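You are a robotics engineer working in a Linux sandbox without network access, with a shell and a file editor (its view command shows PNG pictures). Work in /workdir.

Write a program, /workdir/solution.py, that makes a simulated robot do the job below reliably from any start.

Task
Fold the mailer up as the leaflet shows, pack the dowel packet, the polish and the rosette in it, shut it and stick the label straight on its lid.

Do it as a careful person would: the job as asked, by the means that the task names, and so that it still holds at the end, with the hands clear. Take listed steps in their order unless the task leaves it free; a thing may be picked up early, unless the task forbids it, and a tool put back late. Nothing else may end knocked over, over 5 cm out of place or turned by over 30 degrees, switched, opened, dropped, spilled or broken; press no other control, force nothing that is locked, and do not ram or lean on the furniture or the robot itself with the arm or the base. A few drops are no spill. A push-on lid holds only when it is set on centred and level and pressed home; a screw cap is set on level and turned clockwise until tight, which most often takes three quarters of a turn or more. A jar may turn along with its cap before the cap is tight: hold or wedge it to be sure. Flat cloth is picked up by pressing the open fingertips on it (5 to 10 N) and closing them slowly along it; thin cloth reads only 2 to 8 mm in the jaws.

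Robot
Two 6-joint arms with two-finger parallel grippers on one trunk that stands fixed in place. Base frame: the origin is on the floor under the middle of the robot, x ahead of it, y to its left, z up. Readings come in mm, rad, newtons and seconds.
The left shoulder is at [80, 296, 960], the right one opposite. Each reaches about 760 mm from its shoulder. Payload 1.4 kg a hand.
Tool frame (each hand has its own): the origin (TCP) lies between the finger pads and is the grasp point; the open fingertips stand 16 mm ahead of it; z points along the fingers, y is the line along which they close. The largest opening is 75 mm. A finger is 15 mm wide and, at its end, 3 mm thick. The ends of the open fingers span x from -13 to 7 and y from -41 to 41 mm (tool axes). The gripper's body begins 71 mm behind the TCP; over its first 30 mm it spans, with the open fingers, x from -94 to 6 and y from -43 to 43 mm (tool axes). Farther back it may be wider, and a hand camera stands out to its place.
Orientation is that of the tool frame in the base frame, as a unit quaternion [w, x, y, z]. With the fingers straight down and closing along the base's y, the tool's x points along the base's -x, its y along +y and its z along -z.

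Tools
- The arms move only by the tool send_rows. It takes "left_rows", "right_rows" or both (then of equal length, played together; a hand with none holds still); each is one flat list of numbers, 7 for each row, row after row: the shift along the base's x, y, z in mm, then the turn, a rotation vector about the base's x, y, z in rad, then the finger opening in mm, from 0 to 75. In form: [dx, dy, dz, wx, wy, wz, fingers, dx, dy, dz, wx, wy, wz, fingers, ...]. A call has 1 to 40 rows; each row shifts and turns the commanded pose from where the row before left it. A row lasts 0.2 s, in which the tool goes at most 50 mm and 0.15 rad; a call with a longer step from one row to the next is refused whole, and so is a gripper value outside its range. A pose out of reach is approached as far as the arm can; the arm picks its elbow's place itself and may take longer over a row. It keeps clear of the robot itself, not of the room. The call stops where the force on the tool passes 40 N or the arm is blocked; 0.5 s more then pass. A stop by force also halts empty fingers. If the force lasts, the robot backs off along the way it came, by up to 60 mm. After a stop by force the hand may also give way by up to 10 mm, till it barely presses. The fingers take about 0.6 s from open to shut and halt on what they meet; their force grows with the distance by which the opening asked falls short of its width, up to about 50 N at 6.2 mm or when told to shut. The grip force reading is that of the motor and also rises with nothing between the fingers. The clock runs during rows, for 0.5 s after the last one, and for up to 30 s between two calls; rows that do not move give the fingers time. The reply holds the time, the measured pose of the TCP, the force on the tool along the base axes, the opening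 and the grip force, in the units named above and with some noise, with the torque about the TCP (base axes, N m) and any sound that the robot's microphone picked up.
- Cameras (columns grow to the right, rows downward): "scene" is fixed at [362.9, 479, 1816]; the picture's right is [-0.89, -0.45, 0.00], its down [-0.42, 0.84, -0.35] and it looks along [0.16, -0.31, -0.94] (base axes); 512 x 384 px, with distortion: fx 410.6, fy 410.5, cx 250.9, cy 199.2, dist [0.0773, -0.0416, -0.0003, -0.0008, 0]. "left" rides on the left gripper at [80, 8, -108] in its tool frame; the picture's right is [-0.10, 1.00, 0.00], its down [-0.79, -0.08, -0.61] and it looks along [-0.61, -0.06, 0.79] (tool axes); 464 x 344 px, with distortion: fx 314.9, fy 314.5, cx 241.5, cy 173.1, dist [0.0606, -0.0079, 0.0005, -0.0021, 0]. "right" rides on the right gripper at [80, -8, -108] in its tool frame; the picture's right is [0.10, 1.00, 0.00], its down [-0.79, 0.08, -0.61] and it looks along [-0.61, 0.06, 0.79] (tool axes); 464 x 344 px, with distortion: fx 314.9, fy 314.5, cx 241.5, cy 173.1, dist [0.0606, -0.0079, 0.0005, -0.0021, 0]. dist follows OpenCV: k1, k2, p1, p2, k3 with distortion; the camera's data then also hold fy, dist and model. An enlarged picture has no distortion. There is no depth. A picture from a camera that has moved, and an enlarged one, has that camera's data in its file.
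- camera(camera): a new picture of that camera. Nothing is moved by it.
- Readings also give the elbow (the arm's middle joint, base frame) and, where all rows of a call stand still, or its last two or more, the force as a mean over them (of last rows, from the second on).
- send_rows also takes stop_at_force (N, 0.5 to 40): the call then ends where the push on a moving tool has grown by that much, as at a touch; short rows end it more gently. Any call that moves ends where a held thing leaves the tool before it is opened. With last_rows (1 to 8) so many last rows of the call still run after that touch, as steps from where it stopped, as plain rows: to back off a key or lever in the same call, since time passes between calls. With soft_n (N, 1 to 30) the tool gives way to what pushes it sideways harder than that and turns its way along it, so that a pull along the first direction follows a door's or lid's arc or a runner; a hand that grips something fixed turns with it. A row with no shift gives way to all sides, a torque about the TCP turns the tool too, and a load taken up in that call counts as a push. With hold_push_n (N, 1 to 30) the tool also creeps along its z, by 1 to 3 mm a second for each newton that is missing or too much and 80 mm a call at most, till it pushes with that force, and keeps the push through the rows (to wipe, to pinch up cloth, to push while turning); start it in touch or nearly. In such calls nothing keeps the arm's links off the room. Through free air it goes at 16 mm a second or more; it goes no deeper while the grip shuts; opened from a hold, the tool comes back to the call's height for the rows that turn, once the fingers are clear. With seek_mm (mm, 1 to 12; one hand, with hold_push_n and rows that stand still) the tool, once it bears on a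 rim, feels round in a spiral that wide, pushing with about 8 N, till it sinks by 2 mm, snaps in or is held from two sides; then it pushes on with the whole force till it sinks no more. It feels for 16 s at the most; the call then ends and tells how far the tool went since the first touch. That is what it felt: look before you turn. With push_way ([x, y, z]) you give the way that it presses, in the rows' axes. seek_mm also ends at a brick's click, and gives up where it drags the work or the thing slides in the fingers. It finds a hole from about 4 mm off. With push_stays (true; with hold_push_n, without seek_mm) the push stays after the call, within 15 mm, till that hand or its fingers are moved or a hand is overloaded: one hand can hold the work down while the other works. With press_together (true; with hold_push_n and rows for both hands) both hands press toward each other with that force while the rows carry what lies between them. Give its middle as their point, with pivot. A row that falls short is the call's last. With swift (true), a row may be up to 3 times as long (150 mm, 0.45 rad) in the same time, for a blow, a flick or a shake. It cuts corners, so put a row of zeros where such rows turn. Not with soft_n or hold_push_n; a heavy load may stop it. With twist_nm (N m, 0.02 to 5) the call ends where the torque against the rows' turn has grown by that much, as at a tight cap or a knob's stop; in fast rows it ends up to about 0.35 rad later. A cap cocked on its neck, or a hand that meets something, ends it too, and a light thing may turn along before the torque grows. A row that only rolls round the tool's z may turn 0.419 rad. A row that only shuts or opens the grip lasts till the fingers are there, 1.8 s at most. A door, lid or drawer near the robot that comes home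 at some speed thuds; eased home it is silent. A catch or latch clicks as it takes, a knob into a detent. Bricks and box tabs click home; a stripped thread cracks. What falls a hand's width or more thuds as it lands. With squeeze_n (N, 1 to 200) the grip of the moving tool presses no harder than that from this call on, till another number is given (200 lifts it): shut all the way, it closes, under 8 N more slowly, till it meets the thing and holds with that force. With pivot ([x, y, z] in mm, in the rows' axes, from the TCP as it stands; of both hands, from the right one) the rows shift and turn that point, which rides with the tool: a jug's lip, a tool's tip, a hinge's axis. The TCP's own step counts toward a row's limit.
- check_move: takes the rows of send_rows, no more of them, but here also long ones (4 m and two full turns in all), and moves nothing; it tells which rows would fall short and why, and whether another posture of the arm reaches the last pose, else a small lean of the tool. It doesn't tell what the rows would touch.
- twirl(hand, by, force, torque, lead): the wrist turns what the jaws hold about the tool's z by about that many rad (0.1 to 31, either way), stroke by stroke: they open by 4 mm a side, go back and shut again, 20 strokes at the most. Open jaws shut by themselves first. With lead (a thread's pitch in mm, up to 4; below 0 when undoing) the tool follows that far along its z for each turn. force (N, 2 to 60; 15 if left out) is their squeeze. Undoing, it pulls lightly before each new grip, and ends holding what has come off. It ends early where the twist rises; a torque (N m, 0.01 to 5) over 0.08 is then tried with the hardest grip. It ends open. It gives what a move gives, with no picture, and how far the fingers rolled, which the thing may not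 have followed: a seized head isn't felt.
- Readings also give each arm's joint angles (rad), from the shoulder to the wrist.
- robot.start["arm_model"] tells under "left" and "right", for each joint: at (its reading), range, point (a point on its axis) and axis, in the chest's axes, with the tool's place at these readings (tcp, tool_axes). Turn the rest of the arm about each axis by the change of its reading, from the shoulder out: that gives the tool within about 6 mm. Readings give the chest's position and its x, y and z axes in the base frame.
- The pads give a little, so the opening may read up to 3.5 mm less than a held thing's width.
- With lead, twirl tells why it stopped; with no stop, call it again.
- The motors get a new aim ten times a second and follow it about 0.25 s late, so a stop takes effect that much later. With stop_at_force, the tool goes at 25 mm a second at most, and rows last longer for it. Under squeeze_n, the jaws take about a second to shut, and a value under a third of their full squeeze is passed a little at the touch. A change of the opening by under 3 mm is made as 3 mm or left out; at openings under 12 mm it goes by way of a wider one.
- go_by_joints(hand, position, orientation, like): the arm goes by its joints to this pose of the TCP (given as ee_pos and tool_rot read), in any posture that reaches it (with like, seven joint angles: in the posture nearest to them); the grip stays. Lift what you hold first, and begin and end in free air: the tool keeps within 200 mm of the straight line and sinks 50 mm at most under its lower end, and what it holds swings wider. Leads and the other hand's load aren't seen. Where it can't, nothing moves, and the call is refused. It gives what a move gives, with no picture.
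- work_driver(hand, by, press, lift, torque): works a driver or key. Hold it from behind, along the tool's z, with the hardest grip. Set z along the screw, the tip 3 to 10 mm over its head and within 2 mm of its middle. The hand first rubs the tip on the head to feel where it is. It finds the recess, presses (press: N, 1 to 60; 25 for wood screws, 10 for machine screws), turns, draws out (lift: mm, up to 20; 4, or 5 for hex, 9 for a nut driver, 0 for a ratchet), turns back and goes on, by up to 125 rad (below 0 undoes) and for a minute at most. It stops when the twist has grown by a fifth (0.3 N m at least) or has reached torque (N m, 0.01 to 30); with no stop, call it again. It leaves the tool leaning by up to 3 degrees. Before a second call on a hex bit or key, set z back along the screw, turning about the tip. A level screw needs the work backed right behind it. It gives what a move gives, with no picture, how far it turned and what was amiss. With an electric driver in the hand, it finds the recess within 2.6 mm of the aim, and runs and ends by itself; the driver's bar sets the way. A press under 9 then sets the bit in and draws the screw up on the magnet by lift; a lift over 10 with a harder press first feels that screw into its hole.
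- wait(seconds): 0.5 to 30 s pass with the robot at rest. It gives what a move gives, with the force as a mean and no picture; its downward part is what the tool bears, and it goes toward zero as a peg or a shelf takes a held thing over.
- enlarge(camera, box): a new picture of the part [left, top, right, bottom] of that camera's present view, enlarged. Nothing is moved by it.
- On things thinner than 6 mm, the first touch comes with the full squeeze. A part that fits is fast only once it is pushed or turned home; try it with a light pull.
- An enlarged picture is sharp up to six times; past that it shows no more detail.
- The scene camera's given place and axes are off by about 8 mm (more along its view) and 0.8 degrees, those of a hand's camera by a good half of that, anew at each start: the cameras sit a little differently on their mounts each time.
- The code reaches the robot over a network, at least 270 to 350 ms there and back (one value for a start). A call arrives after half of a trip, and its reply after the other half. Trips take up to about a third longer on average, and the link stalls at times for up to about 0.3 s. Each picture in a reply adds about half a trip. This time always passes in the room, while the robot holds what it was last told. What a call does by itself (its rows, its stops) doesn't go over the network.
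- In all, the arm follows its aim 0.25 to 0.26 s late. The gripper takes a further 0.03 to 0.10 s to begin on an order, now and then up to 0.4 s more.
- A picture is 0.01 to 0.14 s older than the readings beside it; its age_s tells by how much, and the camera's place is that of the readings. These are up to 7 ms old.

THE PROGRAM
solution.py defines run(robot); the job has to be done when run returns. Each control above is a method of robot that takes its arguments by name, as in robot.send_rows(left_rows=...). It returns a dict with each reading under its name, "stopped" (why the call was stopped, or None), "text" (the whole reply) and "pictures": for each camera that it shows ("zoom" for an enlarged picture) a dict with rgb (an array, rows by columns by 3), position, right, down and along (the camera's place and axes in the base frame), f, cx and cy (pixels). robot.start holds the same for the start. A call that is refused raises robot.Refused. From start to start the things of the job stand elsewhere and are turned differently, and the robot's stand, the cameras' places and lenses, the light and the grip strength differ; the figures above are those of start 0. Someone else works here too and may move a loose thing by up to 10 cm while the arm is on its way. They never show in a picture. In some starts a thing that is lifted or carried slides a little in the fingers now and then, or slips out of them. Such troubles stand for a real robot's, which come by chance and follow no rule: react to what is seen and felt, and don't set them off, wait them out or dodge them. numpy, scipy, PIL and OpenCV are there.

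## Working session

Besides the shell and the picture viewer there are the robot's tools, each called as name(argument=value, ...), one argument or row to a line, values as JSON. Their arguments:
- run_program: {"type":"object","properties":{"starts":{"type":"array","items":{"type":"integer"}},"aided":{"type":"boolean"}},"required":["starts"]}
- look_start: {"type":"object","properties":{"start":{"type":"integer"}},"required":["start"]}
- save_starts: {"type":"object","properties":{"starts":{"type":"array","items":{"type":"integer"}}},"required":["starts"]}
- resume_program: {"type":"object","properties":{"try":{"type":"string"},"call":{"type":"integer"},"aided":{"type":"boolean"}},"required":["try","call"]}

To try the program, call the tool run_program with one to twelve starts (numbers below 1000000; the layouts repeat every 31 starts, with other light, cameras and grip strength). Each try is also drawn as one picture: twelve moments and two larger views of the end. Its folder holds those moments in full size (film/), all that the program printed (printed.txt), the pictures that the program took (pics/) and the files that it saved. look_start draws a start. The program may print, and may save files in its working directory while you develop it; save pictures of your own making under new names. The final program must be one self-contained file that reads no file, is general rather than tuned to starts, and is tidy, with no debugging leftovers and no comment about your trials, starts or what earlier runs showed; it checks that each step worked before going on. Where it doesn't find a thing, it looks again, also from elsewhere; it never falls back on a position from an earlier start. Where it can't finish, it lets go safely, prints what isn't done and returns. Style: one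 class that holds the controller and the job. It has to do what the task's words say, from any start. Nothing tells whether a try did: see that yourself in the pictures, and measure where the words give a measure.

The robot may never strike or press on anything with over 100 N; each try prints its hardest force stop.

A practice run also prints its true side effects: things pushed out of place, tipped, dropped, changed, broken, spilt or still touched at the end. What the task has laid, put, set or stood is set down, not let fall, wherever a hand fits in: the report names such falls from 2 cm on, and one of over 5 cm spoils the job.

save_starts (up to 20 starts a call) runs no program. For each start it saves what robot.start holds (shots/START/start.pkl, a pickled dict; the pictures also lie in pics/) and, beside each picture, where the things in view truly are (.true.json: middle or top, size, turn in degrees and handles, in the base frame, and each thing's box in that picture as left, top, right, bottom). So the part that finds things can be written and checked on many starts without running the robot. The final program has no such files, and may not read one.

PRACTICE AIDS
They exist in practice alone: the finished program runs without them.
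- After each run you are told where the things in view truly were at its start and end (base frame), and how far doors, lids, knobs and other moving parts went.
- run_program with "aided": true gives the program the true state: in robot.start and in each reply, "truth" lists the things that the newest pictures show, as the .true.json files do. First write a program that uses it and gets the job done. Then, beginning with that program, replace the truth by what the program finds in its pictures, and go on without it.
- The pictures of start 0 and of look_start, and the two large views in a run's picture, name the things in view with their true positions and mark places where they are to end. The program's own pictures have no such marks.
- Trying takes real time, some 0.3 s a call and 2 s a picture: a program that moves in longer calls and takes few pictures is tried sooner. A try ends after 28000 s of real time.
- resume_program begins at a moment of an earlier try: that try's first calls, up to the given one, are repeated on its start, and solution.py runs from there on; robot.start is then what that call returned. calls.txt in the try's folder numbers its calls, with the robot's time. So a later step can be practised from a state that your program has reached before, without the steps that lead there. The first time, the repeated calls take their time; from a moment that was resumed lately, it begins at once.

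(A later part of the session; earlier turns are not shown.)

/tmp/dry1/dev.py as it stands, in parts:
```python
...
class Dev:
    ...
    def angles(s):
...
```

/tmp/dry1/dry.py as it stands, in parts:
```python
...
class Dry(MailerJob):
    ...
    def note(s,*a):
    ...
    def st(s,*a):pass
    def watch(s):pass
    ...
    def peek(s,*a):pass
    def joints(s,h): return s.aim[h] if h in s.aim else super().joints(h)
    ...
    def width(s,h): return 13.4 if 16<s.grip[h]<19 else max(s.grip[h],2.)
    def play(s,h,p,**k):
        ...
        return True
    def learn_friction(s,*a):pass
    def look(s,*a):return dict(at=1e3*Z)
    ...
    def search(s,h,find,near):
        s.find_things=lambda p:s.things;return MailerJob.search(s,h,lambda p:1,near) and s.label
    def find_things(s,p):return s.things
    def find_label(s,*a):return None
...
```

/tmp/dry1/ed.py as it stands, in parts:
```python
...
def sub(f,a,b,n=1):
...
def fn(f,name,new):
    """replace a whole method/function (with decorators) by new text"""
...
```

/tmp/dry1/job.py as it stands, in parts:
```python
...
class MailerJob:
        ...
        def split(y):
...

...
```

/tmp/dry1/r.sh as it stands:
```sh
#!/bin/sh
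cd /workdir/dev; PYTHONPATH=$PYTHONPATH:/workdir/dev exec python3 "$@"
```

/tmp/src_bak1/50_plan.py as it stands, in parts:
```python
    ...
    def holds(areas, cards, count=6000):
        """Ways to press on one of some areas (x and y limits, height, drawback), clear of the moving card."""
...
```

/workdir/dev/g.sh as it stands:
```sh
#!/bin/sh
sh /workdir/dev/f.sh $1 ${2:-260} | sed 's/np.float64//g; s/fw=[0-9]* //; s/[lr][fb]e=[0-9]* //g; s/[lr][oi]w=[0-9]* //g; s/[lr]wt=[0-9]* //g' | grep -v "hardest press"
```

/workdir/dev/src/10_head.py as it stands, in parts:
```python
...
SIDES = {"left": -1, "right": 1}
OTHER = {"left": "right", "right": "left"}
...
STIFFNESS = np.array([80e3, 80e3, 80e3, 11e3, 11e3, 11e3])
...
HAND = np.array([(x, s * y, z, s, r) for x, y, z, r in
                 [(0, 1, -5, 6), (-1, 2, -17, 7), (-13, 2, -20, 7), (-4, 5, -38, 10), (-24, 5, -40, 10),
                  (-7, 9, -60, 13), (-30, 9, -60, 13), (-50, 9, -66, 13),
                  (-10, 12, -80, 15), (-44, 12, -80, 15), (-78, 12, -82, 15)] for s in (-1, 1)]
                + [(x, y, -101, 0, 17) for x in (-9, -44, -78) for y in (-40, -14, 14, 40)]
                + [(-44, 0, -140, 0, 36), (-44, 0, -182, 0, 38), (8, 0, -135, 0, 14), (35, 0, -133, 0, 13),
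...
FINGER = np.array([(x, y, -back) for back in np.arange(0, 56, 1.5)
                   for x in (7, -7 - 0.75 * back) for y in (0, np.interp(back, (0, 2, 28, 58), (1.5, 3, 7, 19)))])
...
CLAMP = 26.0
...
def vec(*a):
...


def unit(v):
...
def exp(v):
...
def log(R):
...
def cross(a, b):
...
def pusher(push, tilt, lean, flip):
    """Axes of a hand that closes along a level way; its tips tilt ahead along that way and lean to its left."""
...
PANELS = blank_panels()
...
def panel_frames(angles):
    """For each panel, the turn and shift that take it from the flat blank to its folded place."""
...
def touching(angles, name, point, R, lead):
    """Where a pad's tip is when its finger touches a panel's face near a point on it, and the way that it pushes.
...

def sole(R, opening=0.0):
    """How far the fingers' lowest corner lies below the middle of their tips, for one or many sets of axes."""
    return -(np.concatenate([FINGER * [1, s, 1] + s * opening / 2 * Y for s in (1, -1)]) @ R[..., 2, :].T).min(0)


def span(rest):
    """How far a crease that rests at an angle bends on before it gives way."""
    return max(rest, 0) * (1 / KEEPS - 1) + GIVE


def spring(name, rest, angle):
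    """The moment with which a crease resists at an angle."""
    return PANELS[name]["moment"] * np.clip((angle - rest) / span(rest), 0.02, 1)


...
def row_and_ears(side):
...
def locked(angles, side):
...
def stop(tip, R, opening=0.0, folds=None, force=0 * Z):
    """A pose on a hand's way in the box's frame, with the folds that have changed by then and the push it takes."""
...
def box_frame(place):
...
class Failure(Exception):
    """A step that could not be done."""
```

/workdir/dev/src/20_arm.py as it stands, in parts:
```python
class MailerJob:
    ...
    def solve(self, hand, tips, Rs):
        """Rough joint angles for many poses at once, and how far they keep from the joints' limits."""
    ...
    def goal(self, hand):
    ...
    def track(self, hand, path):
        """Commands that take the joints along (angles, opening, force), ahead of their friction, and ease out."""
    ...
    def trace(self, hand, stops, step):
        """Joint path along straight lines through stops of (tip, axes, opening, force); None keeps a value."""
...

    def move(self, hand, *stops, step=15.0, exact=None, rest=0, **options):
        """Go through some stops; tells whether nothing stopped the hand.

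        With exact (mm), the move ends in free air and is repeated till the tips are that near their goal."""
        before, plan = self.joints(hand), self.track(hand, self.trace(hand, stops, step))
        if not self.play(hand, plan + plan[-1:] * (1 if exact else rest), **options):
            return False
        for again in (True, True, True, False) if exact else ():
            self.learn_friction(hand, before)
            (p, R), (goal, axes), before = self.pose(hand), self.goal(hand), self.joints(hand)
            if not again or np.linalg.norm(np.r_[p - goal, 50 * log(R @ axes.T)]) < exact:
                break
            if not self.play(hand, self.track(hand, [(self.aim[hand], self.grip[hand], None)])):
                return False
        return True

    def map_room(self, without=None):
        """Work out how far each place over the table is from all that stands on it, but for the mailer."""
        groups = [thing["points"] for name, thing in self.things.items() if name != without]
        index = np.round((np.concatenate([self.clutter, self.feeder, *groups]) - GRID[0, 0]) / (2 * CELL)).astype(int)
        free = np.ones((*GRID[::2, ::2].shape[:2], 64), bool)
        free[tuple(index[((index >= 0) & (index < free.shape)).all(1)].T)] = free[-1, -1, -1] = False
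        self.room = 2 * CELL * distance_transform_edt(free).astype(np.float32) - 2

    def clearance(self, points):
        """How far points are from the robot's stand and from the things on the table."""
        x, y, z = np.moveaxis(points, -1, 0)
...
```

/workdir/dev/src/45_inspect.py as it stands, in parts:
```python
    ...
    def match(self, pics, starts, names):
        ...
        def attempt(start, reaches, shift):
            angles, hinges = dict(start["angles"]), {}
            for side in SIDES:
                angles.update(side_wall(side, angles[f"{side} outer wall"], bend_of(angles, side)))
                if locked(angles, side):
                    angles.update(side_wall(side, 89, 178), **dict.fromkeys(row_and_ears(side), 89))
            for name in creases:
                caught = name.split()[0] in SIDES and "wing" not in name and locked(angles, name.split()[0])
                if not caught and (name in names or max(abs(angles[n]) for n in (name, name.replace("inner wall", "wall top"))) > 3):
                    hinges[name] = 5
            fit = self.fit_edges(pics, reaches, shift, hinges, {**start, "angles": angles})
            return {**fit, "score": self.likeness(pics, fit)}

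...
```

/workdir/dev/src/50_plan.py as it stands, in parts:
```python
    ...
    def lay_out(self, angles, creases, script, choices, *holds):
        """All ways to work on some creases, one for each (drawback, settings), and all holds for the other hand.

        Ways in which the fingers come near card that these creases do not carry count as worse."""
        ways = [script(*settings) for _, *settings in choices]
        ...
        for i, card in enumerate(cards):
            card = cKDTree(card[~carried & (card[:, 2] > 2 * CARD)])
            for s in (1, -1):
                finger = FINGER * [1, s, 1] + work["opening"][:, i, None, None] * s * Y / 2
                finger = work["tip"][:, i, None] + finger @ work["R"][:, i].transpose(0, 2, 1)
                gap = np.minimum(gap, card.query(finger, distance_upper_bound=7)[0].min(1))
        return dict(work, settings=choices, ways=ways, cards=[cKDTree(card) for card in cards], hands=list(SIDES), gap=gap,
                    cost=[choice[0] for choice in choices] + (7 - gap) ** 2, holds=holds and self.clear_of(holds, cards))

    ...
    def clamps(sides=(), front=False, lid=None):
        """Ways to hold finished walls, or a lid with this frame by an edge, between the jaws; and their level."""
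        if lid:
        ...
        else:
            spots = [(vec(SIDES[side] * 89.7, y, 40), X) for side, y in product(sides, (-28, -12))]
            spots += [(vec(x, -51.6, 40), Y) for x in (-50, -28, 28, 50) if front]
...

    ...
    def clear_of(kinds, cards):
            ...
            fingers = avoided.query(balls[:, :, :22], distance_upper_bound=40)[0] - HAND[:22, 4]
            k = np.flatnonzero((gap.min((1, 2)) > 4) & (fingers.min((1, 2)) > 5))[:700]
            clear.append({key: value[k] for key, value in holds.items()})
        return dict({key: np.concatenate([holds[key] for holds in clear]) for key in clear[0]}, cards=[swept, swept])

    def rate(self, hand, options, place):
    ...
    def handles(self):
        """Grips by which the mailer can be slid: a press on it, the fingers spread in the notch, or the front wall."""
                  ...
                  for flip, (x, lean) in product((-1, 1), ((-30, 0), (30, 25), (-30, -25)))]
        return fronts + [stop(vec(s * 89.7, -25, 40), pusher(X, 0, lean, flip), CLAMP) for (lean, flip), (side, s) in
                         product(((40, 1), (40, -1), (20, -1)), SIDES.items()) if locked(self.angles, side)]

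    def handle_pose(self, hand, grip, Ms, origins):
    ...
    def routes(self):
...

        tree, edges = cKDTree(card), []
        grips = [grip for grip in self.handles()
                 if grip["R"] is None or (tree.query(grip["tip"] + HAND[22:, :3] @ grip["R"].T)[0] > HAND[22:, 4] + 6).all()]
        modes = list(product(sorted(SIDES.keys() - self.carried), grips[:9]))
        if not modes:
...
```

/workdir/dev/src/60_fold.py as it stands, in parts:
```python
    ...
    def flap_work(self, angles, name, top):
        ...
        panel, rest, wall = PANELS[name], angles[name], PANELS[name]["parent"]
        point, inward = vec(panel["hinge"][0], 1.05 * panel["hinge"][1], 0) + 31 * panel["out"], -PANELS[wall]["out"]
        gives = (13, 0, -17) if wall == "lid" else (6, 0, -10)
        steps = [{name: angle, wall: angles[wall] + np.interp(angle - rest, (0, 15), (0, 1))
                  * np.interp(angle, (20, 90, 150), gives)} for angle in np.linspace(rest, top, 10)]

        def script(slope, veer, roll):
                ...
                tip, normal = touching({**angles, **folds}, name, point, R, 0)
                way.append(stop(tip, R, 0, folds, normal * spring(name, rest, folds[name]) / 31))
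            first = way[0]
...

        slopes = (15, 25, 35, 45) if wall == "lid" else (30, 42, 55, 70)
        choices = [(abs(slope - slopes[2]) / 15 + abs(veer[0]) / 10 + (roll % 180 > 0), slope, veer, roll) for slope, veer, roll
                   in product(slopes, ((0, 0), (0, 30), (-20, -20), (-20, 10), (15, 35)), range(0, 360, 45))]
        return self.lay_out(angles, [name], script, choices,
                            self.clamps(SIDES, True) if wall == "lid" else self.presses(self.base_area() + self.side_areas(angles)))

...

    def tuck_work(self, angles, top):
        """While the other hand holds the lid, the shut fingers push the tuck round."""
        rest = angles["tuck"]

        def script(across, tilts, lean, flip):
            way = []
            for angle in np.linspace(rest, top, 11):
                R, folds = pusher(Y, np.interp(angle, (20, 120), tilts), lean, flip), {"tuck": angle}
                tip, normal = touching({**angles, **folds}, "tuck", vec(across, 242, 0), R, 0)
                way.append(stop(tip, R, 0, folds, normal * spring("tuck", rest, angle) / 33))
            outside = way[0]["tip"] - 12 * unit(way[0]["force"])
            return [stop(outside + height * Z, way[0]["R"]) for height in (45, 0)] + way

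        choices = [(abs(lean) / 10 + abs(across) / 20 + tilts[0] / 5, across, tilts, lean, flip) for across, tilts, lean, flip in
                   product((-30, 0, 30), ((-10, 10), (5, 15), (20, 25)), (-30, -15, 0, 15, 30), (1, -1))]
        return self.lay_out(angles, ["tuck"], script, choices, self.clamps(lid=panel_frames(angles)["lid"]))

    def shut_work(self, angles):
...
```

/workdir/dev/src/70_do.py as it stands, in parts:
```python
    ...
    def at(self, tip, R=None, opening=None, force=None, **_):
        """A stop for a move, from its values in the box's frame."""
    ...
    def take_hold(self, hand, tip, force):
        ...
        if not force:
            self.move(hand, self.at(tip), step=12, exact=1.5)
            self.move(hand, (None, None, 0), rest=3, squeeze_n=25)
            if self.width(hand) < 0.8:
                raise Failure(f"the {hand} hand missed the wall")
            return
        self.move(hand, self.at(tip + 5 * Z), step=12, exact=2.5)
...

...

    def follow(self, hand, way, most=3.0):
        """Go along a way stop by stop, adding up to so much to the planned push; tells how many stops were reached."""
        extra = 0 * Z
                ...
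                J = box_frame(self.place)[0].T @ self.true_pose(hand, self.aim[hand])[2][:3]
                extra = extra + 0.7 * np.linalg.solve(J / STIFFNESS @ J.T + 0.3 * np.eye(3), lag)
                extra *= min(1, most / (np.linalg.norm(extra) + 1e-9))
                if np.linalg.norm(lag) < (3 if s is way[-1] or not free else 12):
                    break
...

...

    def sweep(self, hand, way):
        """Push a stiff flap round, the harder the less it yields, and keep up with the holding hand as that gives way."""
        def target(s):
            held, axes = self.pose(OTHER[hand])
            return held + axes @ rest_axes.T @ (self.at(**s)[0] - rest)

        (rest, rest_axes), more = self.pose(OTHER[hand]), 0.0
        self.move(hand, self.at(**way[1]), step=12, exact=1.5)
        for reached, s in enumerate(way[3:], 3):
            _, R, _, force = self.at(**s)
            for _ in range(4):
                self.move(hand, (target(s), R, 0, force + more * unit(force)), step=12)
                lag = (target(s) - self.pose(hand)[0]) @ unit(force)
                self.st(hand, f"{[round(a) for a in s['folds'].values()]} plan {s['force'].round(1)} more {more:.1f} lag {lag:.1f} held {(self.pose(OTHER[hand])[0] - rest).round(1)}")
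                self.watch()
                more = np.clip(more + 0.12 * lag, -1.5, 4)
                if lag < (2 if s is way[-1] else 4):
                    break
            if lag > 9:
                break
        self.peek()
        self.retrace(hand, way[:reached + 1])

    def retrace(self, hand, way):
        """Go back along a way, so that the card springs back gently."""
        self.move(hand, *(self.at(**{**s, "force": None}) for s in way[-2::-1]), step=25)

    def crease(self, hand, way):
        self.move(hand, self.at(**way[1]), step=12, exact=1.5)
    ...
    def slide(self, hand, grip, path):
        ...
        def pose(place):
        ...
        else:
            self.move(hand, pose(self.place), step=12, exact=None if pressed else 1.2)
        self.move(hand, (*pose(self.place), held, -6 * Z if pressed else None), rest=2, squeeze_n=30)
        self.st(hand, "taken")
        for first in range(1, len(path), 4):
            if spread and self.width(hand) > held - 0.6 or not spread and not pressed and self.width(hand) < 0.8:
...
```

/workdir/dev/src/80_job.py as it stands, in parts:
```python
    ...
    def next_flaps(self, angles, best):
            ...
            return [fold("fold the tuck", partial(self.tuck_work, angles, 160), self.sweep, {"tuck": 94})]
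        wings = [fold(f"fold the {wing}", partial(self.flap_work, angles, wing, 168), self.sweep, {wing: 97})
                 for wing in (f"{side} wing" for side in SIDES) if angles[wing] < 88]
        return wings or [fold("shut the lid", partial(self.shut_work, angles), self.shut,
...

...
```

```bash
cd /workdir/dev; cat > /tmp/e1.py <<'EOF'
from ed import *
sub('10_head.py','''def sole(R, opening=0.0):
    """How far the fingers' lowest corner lies below the middle of their tips, for one or many sets of axes."""
    return -(np.concatenate([FINGER * [1, s, 1] + s * opening / 2 * Y for s in (1, -1)]) @ R[..., 2, :].T).min(0)
''','''def sole(R, opening=0.0):
    """How far the fingers' lowest corner lies below the middle of their tips, for one or many sets of axes."""
    return -(np.concatenate([FINGER * [1, s, 1] + s * opening / 2 * Y for s in (1, -1)]) @ R[..., 2, :].T).min(0)


def finger_gap(card, tips, Rs, openings):
    """How near the fingers come to a tree of the card's points, up to 7 mm, in one or many poses."""
    local = np.concatenate([FINGER * [1, s, 1] + np.multiply.outer(openings, [s * Y / 2]) for s in (1, -1)], -2)
    return card.query(tips[..., None, :] + local @ Rs.swapaxes(-1, -2), distance_upper_bound=7)[0].min(-1, initial=7)


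def limited(v, most):
    return v * min(1, most / (np.linalg.norm(v) + 1e-9))
''')
sub('50_plan.py','''            for s in (1, -1):
                finger = FINGER * [1, s, 1] + work["opening"][:, i, None, None] * s * Y / 2
                finger = work["tip"][:, i, None] + finger @ work["R"][:, i].transpose(0, 2, 1)
                gap = np.minimum(gap, card.query(finger, distance_upper_bound=7)[0].min(1))
''','''            gap = np.minimum(gap, finger_gap(card, *(work[key][:, i] for key in ("tip", "R", "opening"))))
''')
sub('50_plan.py','''            k = np.flatnonzero((gap.min((1, 2)) > 4) & (fingers.min((1, 2)) > 5))[:700]
''','''            k = np.flatnonzero((gap.min((1, 2)) > 4) & (fingers.min((1, 2)) > 5))[:700]
            if holds["opening"][0, 0] == CLAMP:
                k = k[finger_gap(cKDTree(cards[0]), holds["tip"][k, 0], holds["R"][k, 0], CLAMP) > 5]
''')
sub('50_plan.py','''product(sides, (-28, -12))]''','''product(sides, (-28, -14, 0))]''')
sub('50_plan.py','''        return fronts + [stop(vec(s * 89.7, -25, 40), pusher(X, 0, lean, flip), CLAMP) for (lean, flip), (side, s) in
                         product(((40, 1), (40, -1), (20, -1)), SIDES.items()) if locked(self.angles, side)]
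''','''        return fronts + [stop(vec(s * 89.7, y, 40), pusher(X, 0, lean, -1), CLAMP) for (lean, y), (side, s) in
                         product(((40, -14), (25, -27)), SIDES.items()) if locked(self.angles, side)]
''')
sub('50_plan.py','''        grips = [grip for grip in self.handles()
                 if grip["R"] is None or (tree.query(grip["tip"] + HAND[22:, :3] @ grip["R"].T)[0] > HAND[22:, 4] + 6).all()]
''','''        grips = [grip for grip in self.handles() if grip["R"] is None
                 or (tree.query(grip["tip"] + HAND[22:, :3] @ grip["R"].T)[0] > HAND[22:, 4] + 6).all()
                 and (grip["opening"] < 20 or finger_gap(tree, grip["tip"], grip["R"], grip["opening"]) > 5)]
''')
fn('20_arm.py','move','''    def move(self, hand, *stops, step=15.0, exact=None, rest=0, **options):
        """Go through some stops; tells whether nothing stopped the hand."""
        before, error, plan = self.joints(hand), self.error(hand), self.track(hand, self.trace(hand, stops, step))
        free = self.play(hand, plan + plan[-1:] * (1 if exact else rest), **options)
        return free and (not exact or self.error(hand) < error + 11 and self.settle(hand, before, exact))

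    def error(self, hand):
        (p, R), (goal, axes) = self.pose(hand), self.goal(hand)
        return np.linalg.norm(np.r_[p - goal, 50 * log(R @ axes.T)])

    def settle(self, hand, before, exact):
        """Correct a move till the tips are within so many mm of their goal; if they are held up, take that back."""
        friction, doubt, shift = self.friction[hand], self.doubt[hand].copy(), 0
        for again in (True, True, True, False):
            command = self.command[hand]
            self.learn_friction(hand, before)
            before, shift = self.joints(hand), shift + command - self.command[hand]
            if self.error(hand) < (exact if again else exact + 3):
                return True
            if not again:
                self.friction[hand], self.doubt[hand], self.command[hand] = friction, doubt, self.command[hand] + shift
            if not self.play(hand, self.track(hand, [(self.aim[hand], self.grip[hand], None)])):
                break
        self.note("NOT SETTLED", hand, self.error(hand))
        return False
''')
sub('70_do.py','''            self.move(hand, self.at(tip), step=12, exact=1.5)
            self.move(hand, (None, None, 0), rest=3, squeeze_n=25)
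            if self.width(hand) < 0.8:
                raise Failure(f"the {hand} hand missed the wall")
''','''            if self.move(hand, self.at(tip), step=12, exact=1.5):
                self.move(hand, (None, None, 0), rest=2)
            if not 0.8 < self.width(hand) < 15:
                raise Failure(f"the {hand} hand missed its hold")
''')
sub('70_do.py','''                extra = extra + 0.7 * np.linalg.solve(J / STIFFNESS @ J.T + 0.3 * np.eye(3), lag)
                extra *= min(1, most / (np.linalg.norm(extra) + 1e-9))
''','''                extra = limited(extra + 0.7 * np.linalg.solve(J / STIFFNESS @ J.T + 0.3 * np.eye(3), lag), 3)
''')
sub('70_do.py','''def follow(self, hand, way, most=3.0):
        """Go along a way stop by stop, adding up to so much to the planned push;''','''def follow(self, hand, way):
        """Go along a way stop by stop, pushing harder where the fingers lag;''')
fn('70_do.py','sweep','''    def sweep(self, hand, way):
        """Push a stiff flap round, the harder the less it yields, and keep up with the holding hand as that gives way."""
        def target(s):
            held, axes = self.pose(OTHER[hand])
            return held + axes @ rest_axes.T @ (self.at(**s)[0] - rest)

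        (rest, rest_axes), extra = self.pose(OTHER[hand]), 0 * Z
        self.move(hand, self.at(**way[1]), step=12, exact=1.5)
        self.move(hand, self.at(way[2]["tip"]))
        for i in range(3, len(way)):
            _, R, _, force = self.at(**way[i])
            spin = cross(unit(self.at(**way[i - 1])[3]), unit(force))
            extra = exp(spin) @ extra
            for _ in range(4):
                self.move(hand, (target(way[i]), R, 0, force + extra), step=12)
                lag = cross(unit(spin), cross(target(way[i]) - self.pose(hand)[0], unit(spin)))
                self.st(hand, f"{[round(a) for a in way[i]['folds'].values()]} plan {way[i]['force'].round(1)} extra {(extra @ box_frame(self.place)[0]).round(1)} lag {lag @ unit(force):.1f}/{np.linalg.norm(lag):.1f} held {((target(way[i]) - self.at(**way[i])[0]) @ box_frame(self.place)[0]).round(1)}")
                self.watch()
                extra = limited(extra + 0.12 * lag, 4)
                if np.linalg.norm(lag) < 5 or lag @ unit(force) < 0:
                    break
            if lag @ unit(force) < -13:
                return self.move(hand, (self.pose(hand)[0] - 60 * R[:, 2],), step=10)
            if lag @ unit(force) > 10:
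                break
        self.peek()
        self.retrace(hand, way[:i + 1])
''')
sub('70_do.py','''        else:
            self.move(hand, pose(self.place), step=12, exact=None if pressed else 1.2)
        self.move(hand, (*pose(self.place), held, -6 * Z if pressed else None), rest=2, squeeze_n=30)
''','''        elif not self.move(hand, pose(self.place), step=12, exact=None if pressed else 1.2):
            return self.move(hand, (tip - 45 * R[:, 2],))
        self.move(hand, (*pose(self.place), held, -6 * Z if pressed else None), rest=1)
''')
fn('60_fold.py','tuck_work','''    def tuck_work(self, angles, top):
        """While the other hand holds the lid, the shut fingers push the tuck round, at first by its edge."""
        rest = angles["tuck"]

        def script(across, tilt, lean, flip):
            R, way = pusher(Y, tilt, lean, flip), []
            for angle in np.linspace(rest, top, 11):
                point = vec(across, np.interp(angle + angles["lid"] - tilt, (0, 30), (236, 241)), 0)
                tip, normal = touching({**angles, "tuck": angle}, "tuck", point, R, 0)
                way.append(stop(tip, R, 0, {"tuck": angle}, normal * spring("tuck", rest, angle) / 27))
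            outside = way[0]["tip"] - 10 * unit(way[0]["force"])
            return [stop(outside + back * (Z - 0.4 * R[:, 2]), R) for back in (35, 0)] + way

        choices = [(abs(lean) / 10 + abs(across) / 20 + abs(tilt - 35) / 4, across, tilt, lean, flip) for across, tilt, lean, flip in
                   product((-30, 0, 30), (20, 28, 35, 45), (-30, -15, 0, 15, 30), (1, -1))]
        return self.lay_out(angles, ["tuck"], script, choices, self.clamps(lid=panel_frames(angles)["lid"]))
''')
sub('60_fold.py','''        point, inward = vec(panel["hinge"][0], 1.05 * panel["hinge"][1], 0) + 31 * panel["out"], -PANELS[wall]["out"]
        gives = (13, 0, -17) if wall == "lid" else (6, 0, -10)
''','''        along, reach, lever, gives = (1.1, 29, 24, (13, 0, -17)) if wall == "lid" else (1.05, 31, 31, (6, 0, -10))
        point, inward = vec(panel["hinge"][0], along * panel["hinge"][1], 0) + reach * panel["out"], -PANELS[wall]["out"]
''')
sub('60_fold.py','''normal * spring(name, rest, folds[name]) / 31))''','''normal * spring(name, rest, folds[name]) / lever))''')
sub('60_fold.py','''        slopes = (15, 25, 35, 45) if wall == "lid" else (30, 42, 55, 70)
        choices = [(abs(slope - slopes[2]) / 15 + abs(veer[0]) / 10 + (roll % 180 > 0), slope, veer, roll) for slope, veer, roll
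                   in product(slopes, ((0, 0), (0, 30), (-20, -20), (-20, 10), (15, 35)), range(0, 360, 45))]
''','''        slopes, veers = (30, 42, 55, 70), ((0, 0), (0, 30), (-20, -20), (-20, 10), (15, 35))
        if wall == "lid":
            slopes, veers = (22, 31, 40, 50), ((15, 35), (25, 25), (25, 50), (10, 10), (0, 30))
        choices = [(abs(slope - slopes[2]) / 15 + abs(veer[0] - veers[0][0]) / 10 + (roll % 180 > 0), slope, veer, roll)
                   for slope, veer, roll in product(slopes, veers, range(0, 360, 45))]
''')
sub('80_job.py','''partial(self.flap_work, angles, wing, 168), self.sweep, {wing: 97})''','''partial(self.flap_work, angles, wing, 163), self.sweep, {wing: 92})''')
sub('80_job.py','''if angles[wing] < 88]''','''if angles[wing] < 80]''')
sub('45_inspect.py','''            for name in creases:
                caught = name.split()[0] in SIDES and "wing" not in name and locked(angles, name.split()[0])
                if not caught and (name in names or max(abs(angles[n]) for n in (name, name.replace("inner wall", "wall top"))) > 3):
                    hinges[name] = 5
''','''                    caught += [*row_and_ears(side), f"{side} inner wall"]
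            if len(caught) == 8:
                angles.update({"front wall": 89.5, "back wall": 89.5})
                caught += ["front wall", "back wall"]
            hinges = {name: 5 if name in names else 2.5 for name in creases if name not in caught and (
                name in names or max(abs(angles[n]) for n in (name, name.replace("inner wall", "wall top"))) > 3)}
''')
sub('45_inspect.py','''            angles, hinges = dict(start["angles"]), {}
''','''            angles, caught = dict(start["angles"]), []
''')
EOF
./r.sh /tmp/e1.py; sh build.sh; sed -i 's/def find_things(s,p):return s.things/def find_things(s,p):return {k:{"match":1,**v} for k,v in s.things.items()}/; s/s.find_things=lambda p:s.things;//' dry.py; sed -i 's/^    def learn_friction(s,\*a):pass/    def learn_friction(s,*a):pass/' dry.py; time ./r.sh dry.py 076:1049 078:979 078:1085 2>&1 | sed 's/np.float64//g' | cut -c1-200| tail -60
```

```text
076:1049  <futt> <ptdp> <ptp> <ptr>    fold fold the tuck 4.7
    plan right (3.0, 0, 35, 30, -1) 4.7 [-66.0, 44.0, 94.2] [0.7, 0.1, -0.7] [0.0, -1.0, -0.2] 26.0 0.0
  ftt:r 5    fold fold the left wing None
    fold fold the right wing None
    best 0 3 120
 FAIL there is no place at which the hands reach the mailer Traceback (most recent call last):
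  File "/workdir/dev/dry.py", line 48, in whole
    more=step()
  File "/workdir/dev/job.py", line 2350, in fold_once
    self.relocate(self.outlook(next_folds))
    ~~~~~~~~~~~~~^^^^^^^^^^^^^^^^^^^^^^^^^^
  File "/workdir/dev/job.py", line 2310, in relocate
    raise Failure("there is no place at which the hands reach the mailer")
job.Failure: there is no place at which the hands reach the mailer
  | 69s cpu 9
078:979  @0[415, -45, -80] <futt>    pack dowel packet ((10.746065770302634), ((4.253934229697366), (1.6154953707566233), (-15.123872530532566), (-2.410326024835986), (35.52143895037543), array([282, 
    before dowel packet 0.0 (array([0., 0., 0.]), 0.7792789017262031)
 <ptdp>    pack polish ((4.8698122489441555), ((7.900986172516044), (36.27203846804105), (16.30164952202584), (0.6911974338410699), (47.954304316993706), array([210,  40]), (-209.30880256615893)))
    before polish 0.0 (array([0., 0., 0.]), 0.9308692110346665)
 <ptp>    pack rosette ((1.9319001166837655), ((4.812310687490948), (-37.17435828948674), (17.627717734439578), (3.846998290652412), (50.60523996110655), array([285,  40]), (-281.15300170934756)))
    before rosette 0.0 (array([0., 0., 0.]), 0.9293909378656381)
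 <ptr>    fold fold the tuck 11.5
    plan left (1.5, -30, 35, 0, 1) 11.5 [66.0, 42.6, 94.0] [-0.8, 0.1, -0.6] [0.0, 1.0, 0.2] 26.0 0.0
  ftt:l 12    fold fold the left wing None
    fold fold the right wing None
    best 0 3 120
 FAIL there is no place at which the hands reach the mailer Traceback (most recent call last):
  File "/workdir/dev/dry.py", line 48, in whole
    more=step()
  File "/workdir/dev/job.py", line 2350, in fold_once
    self.relocate(self.outlook(next_folds))
    ~~~~~~~~~~~~~^^^^^^^^^^^^^^^^^^^^^^^^^^
  File "/workdir/dev/job.py", line 2310, in relocate
    raise Failure("there is no place at which the hands reach the mailer")
job.Failure: there is no place at which the hands reach the mailer
  | 211s cpu 15
078:1085  <futt> FAIL there is no room for the dowel packet Traceback (most recent call last):
  File "/workdir/dev/dry.py", line 48, in whole
    more=step()
  File "/workdir/dev/job.py", line 2389, in pack
    work = self.pack_work(self.angles, name)
  File "/workdir/dev/job.py", line 1868, in pack_work
    raise Failure(f"there is no room for the {name}")
job.Failure: there is no room for the dowel packet
  | 0s cpu 1
real	0m25.503s
user	0m24.963s
sys	0m0.584s
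```

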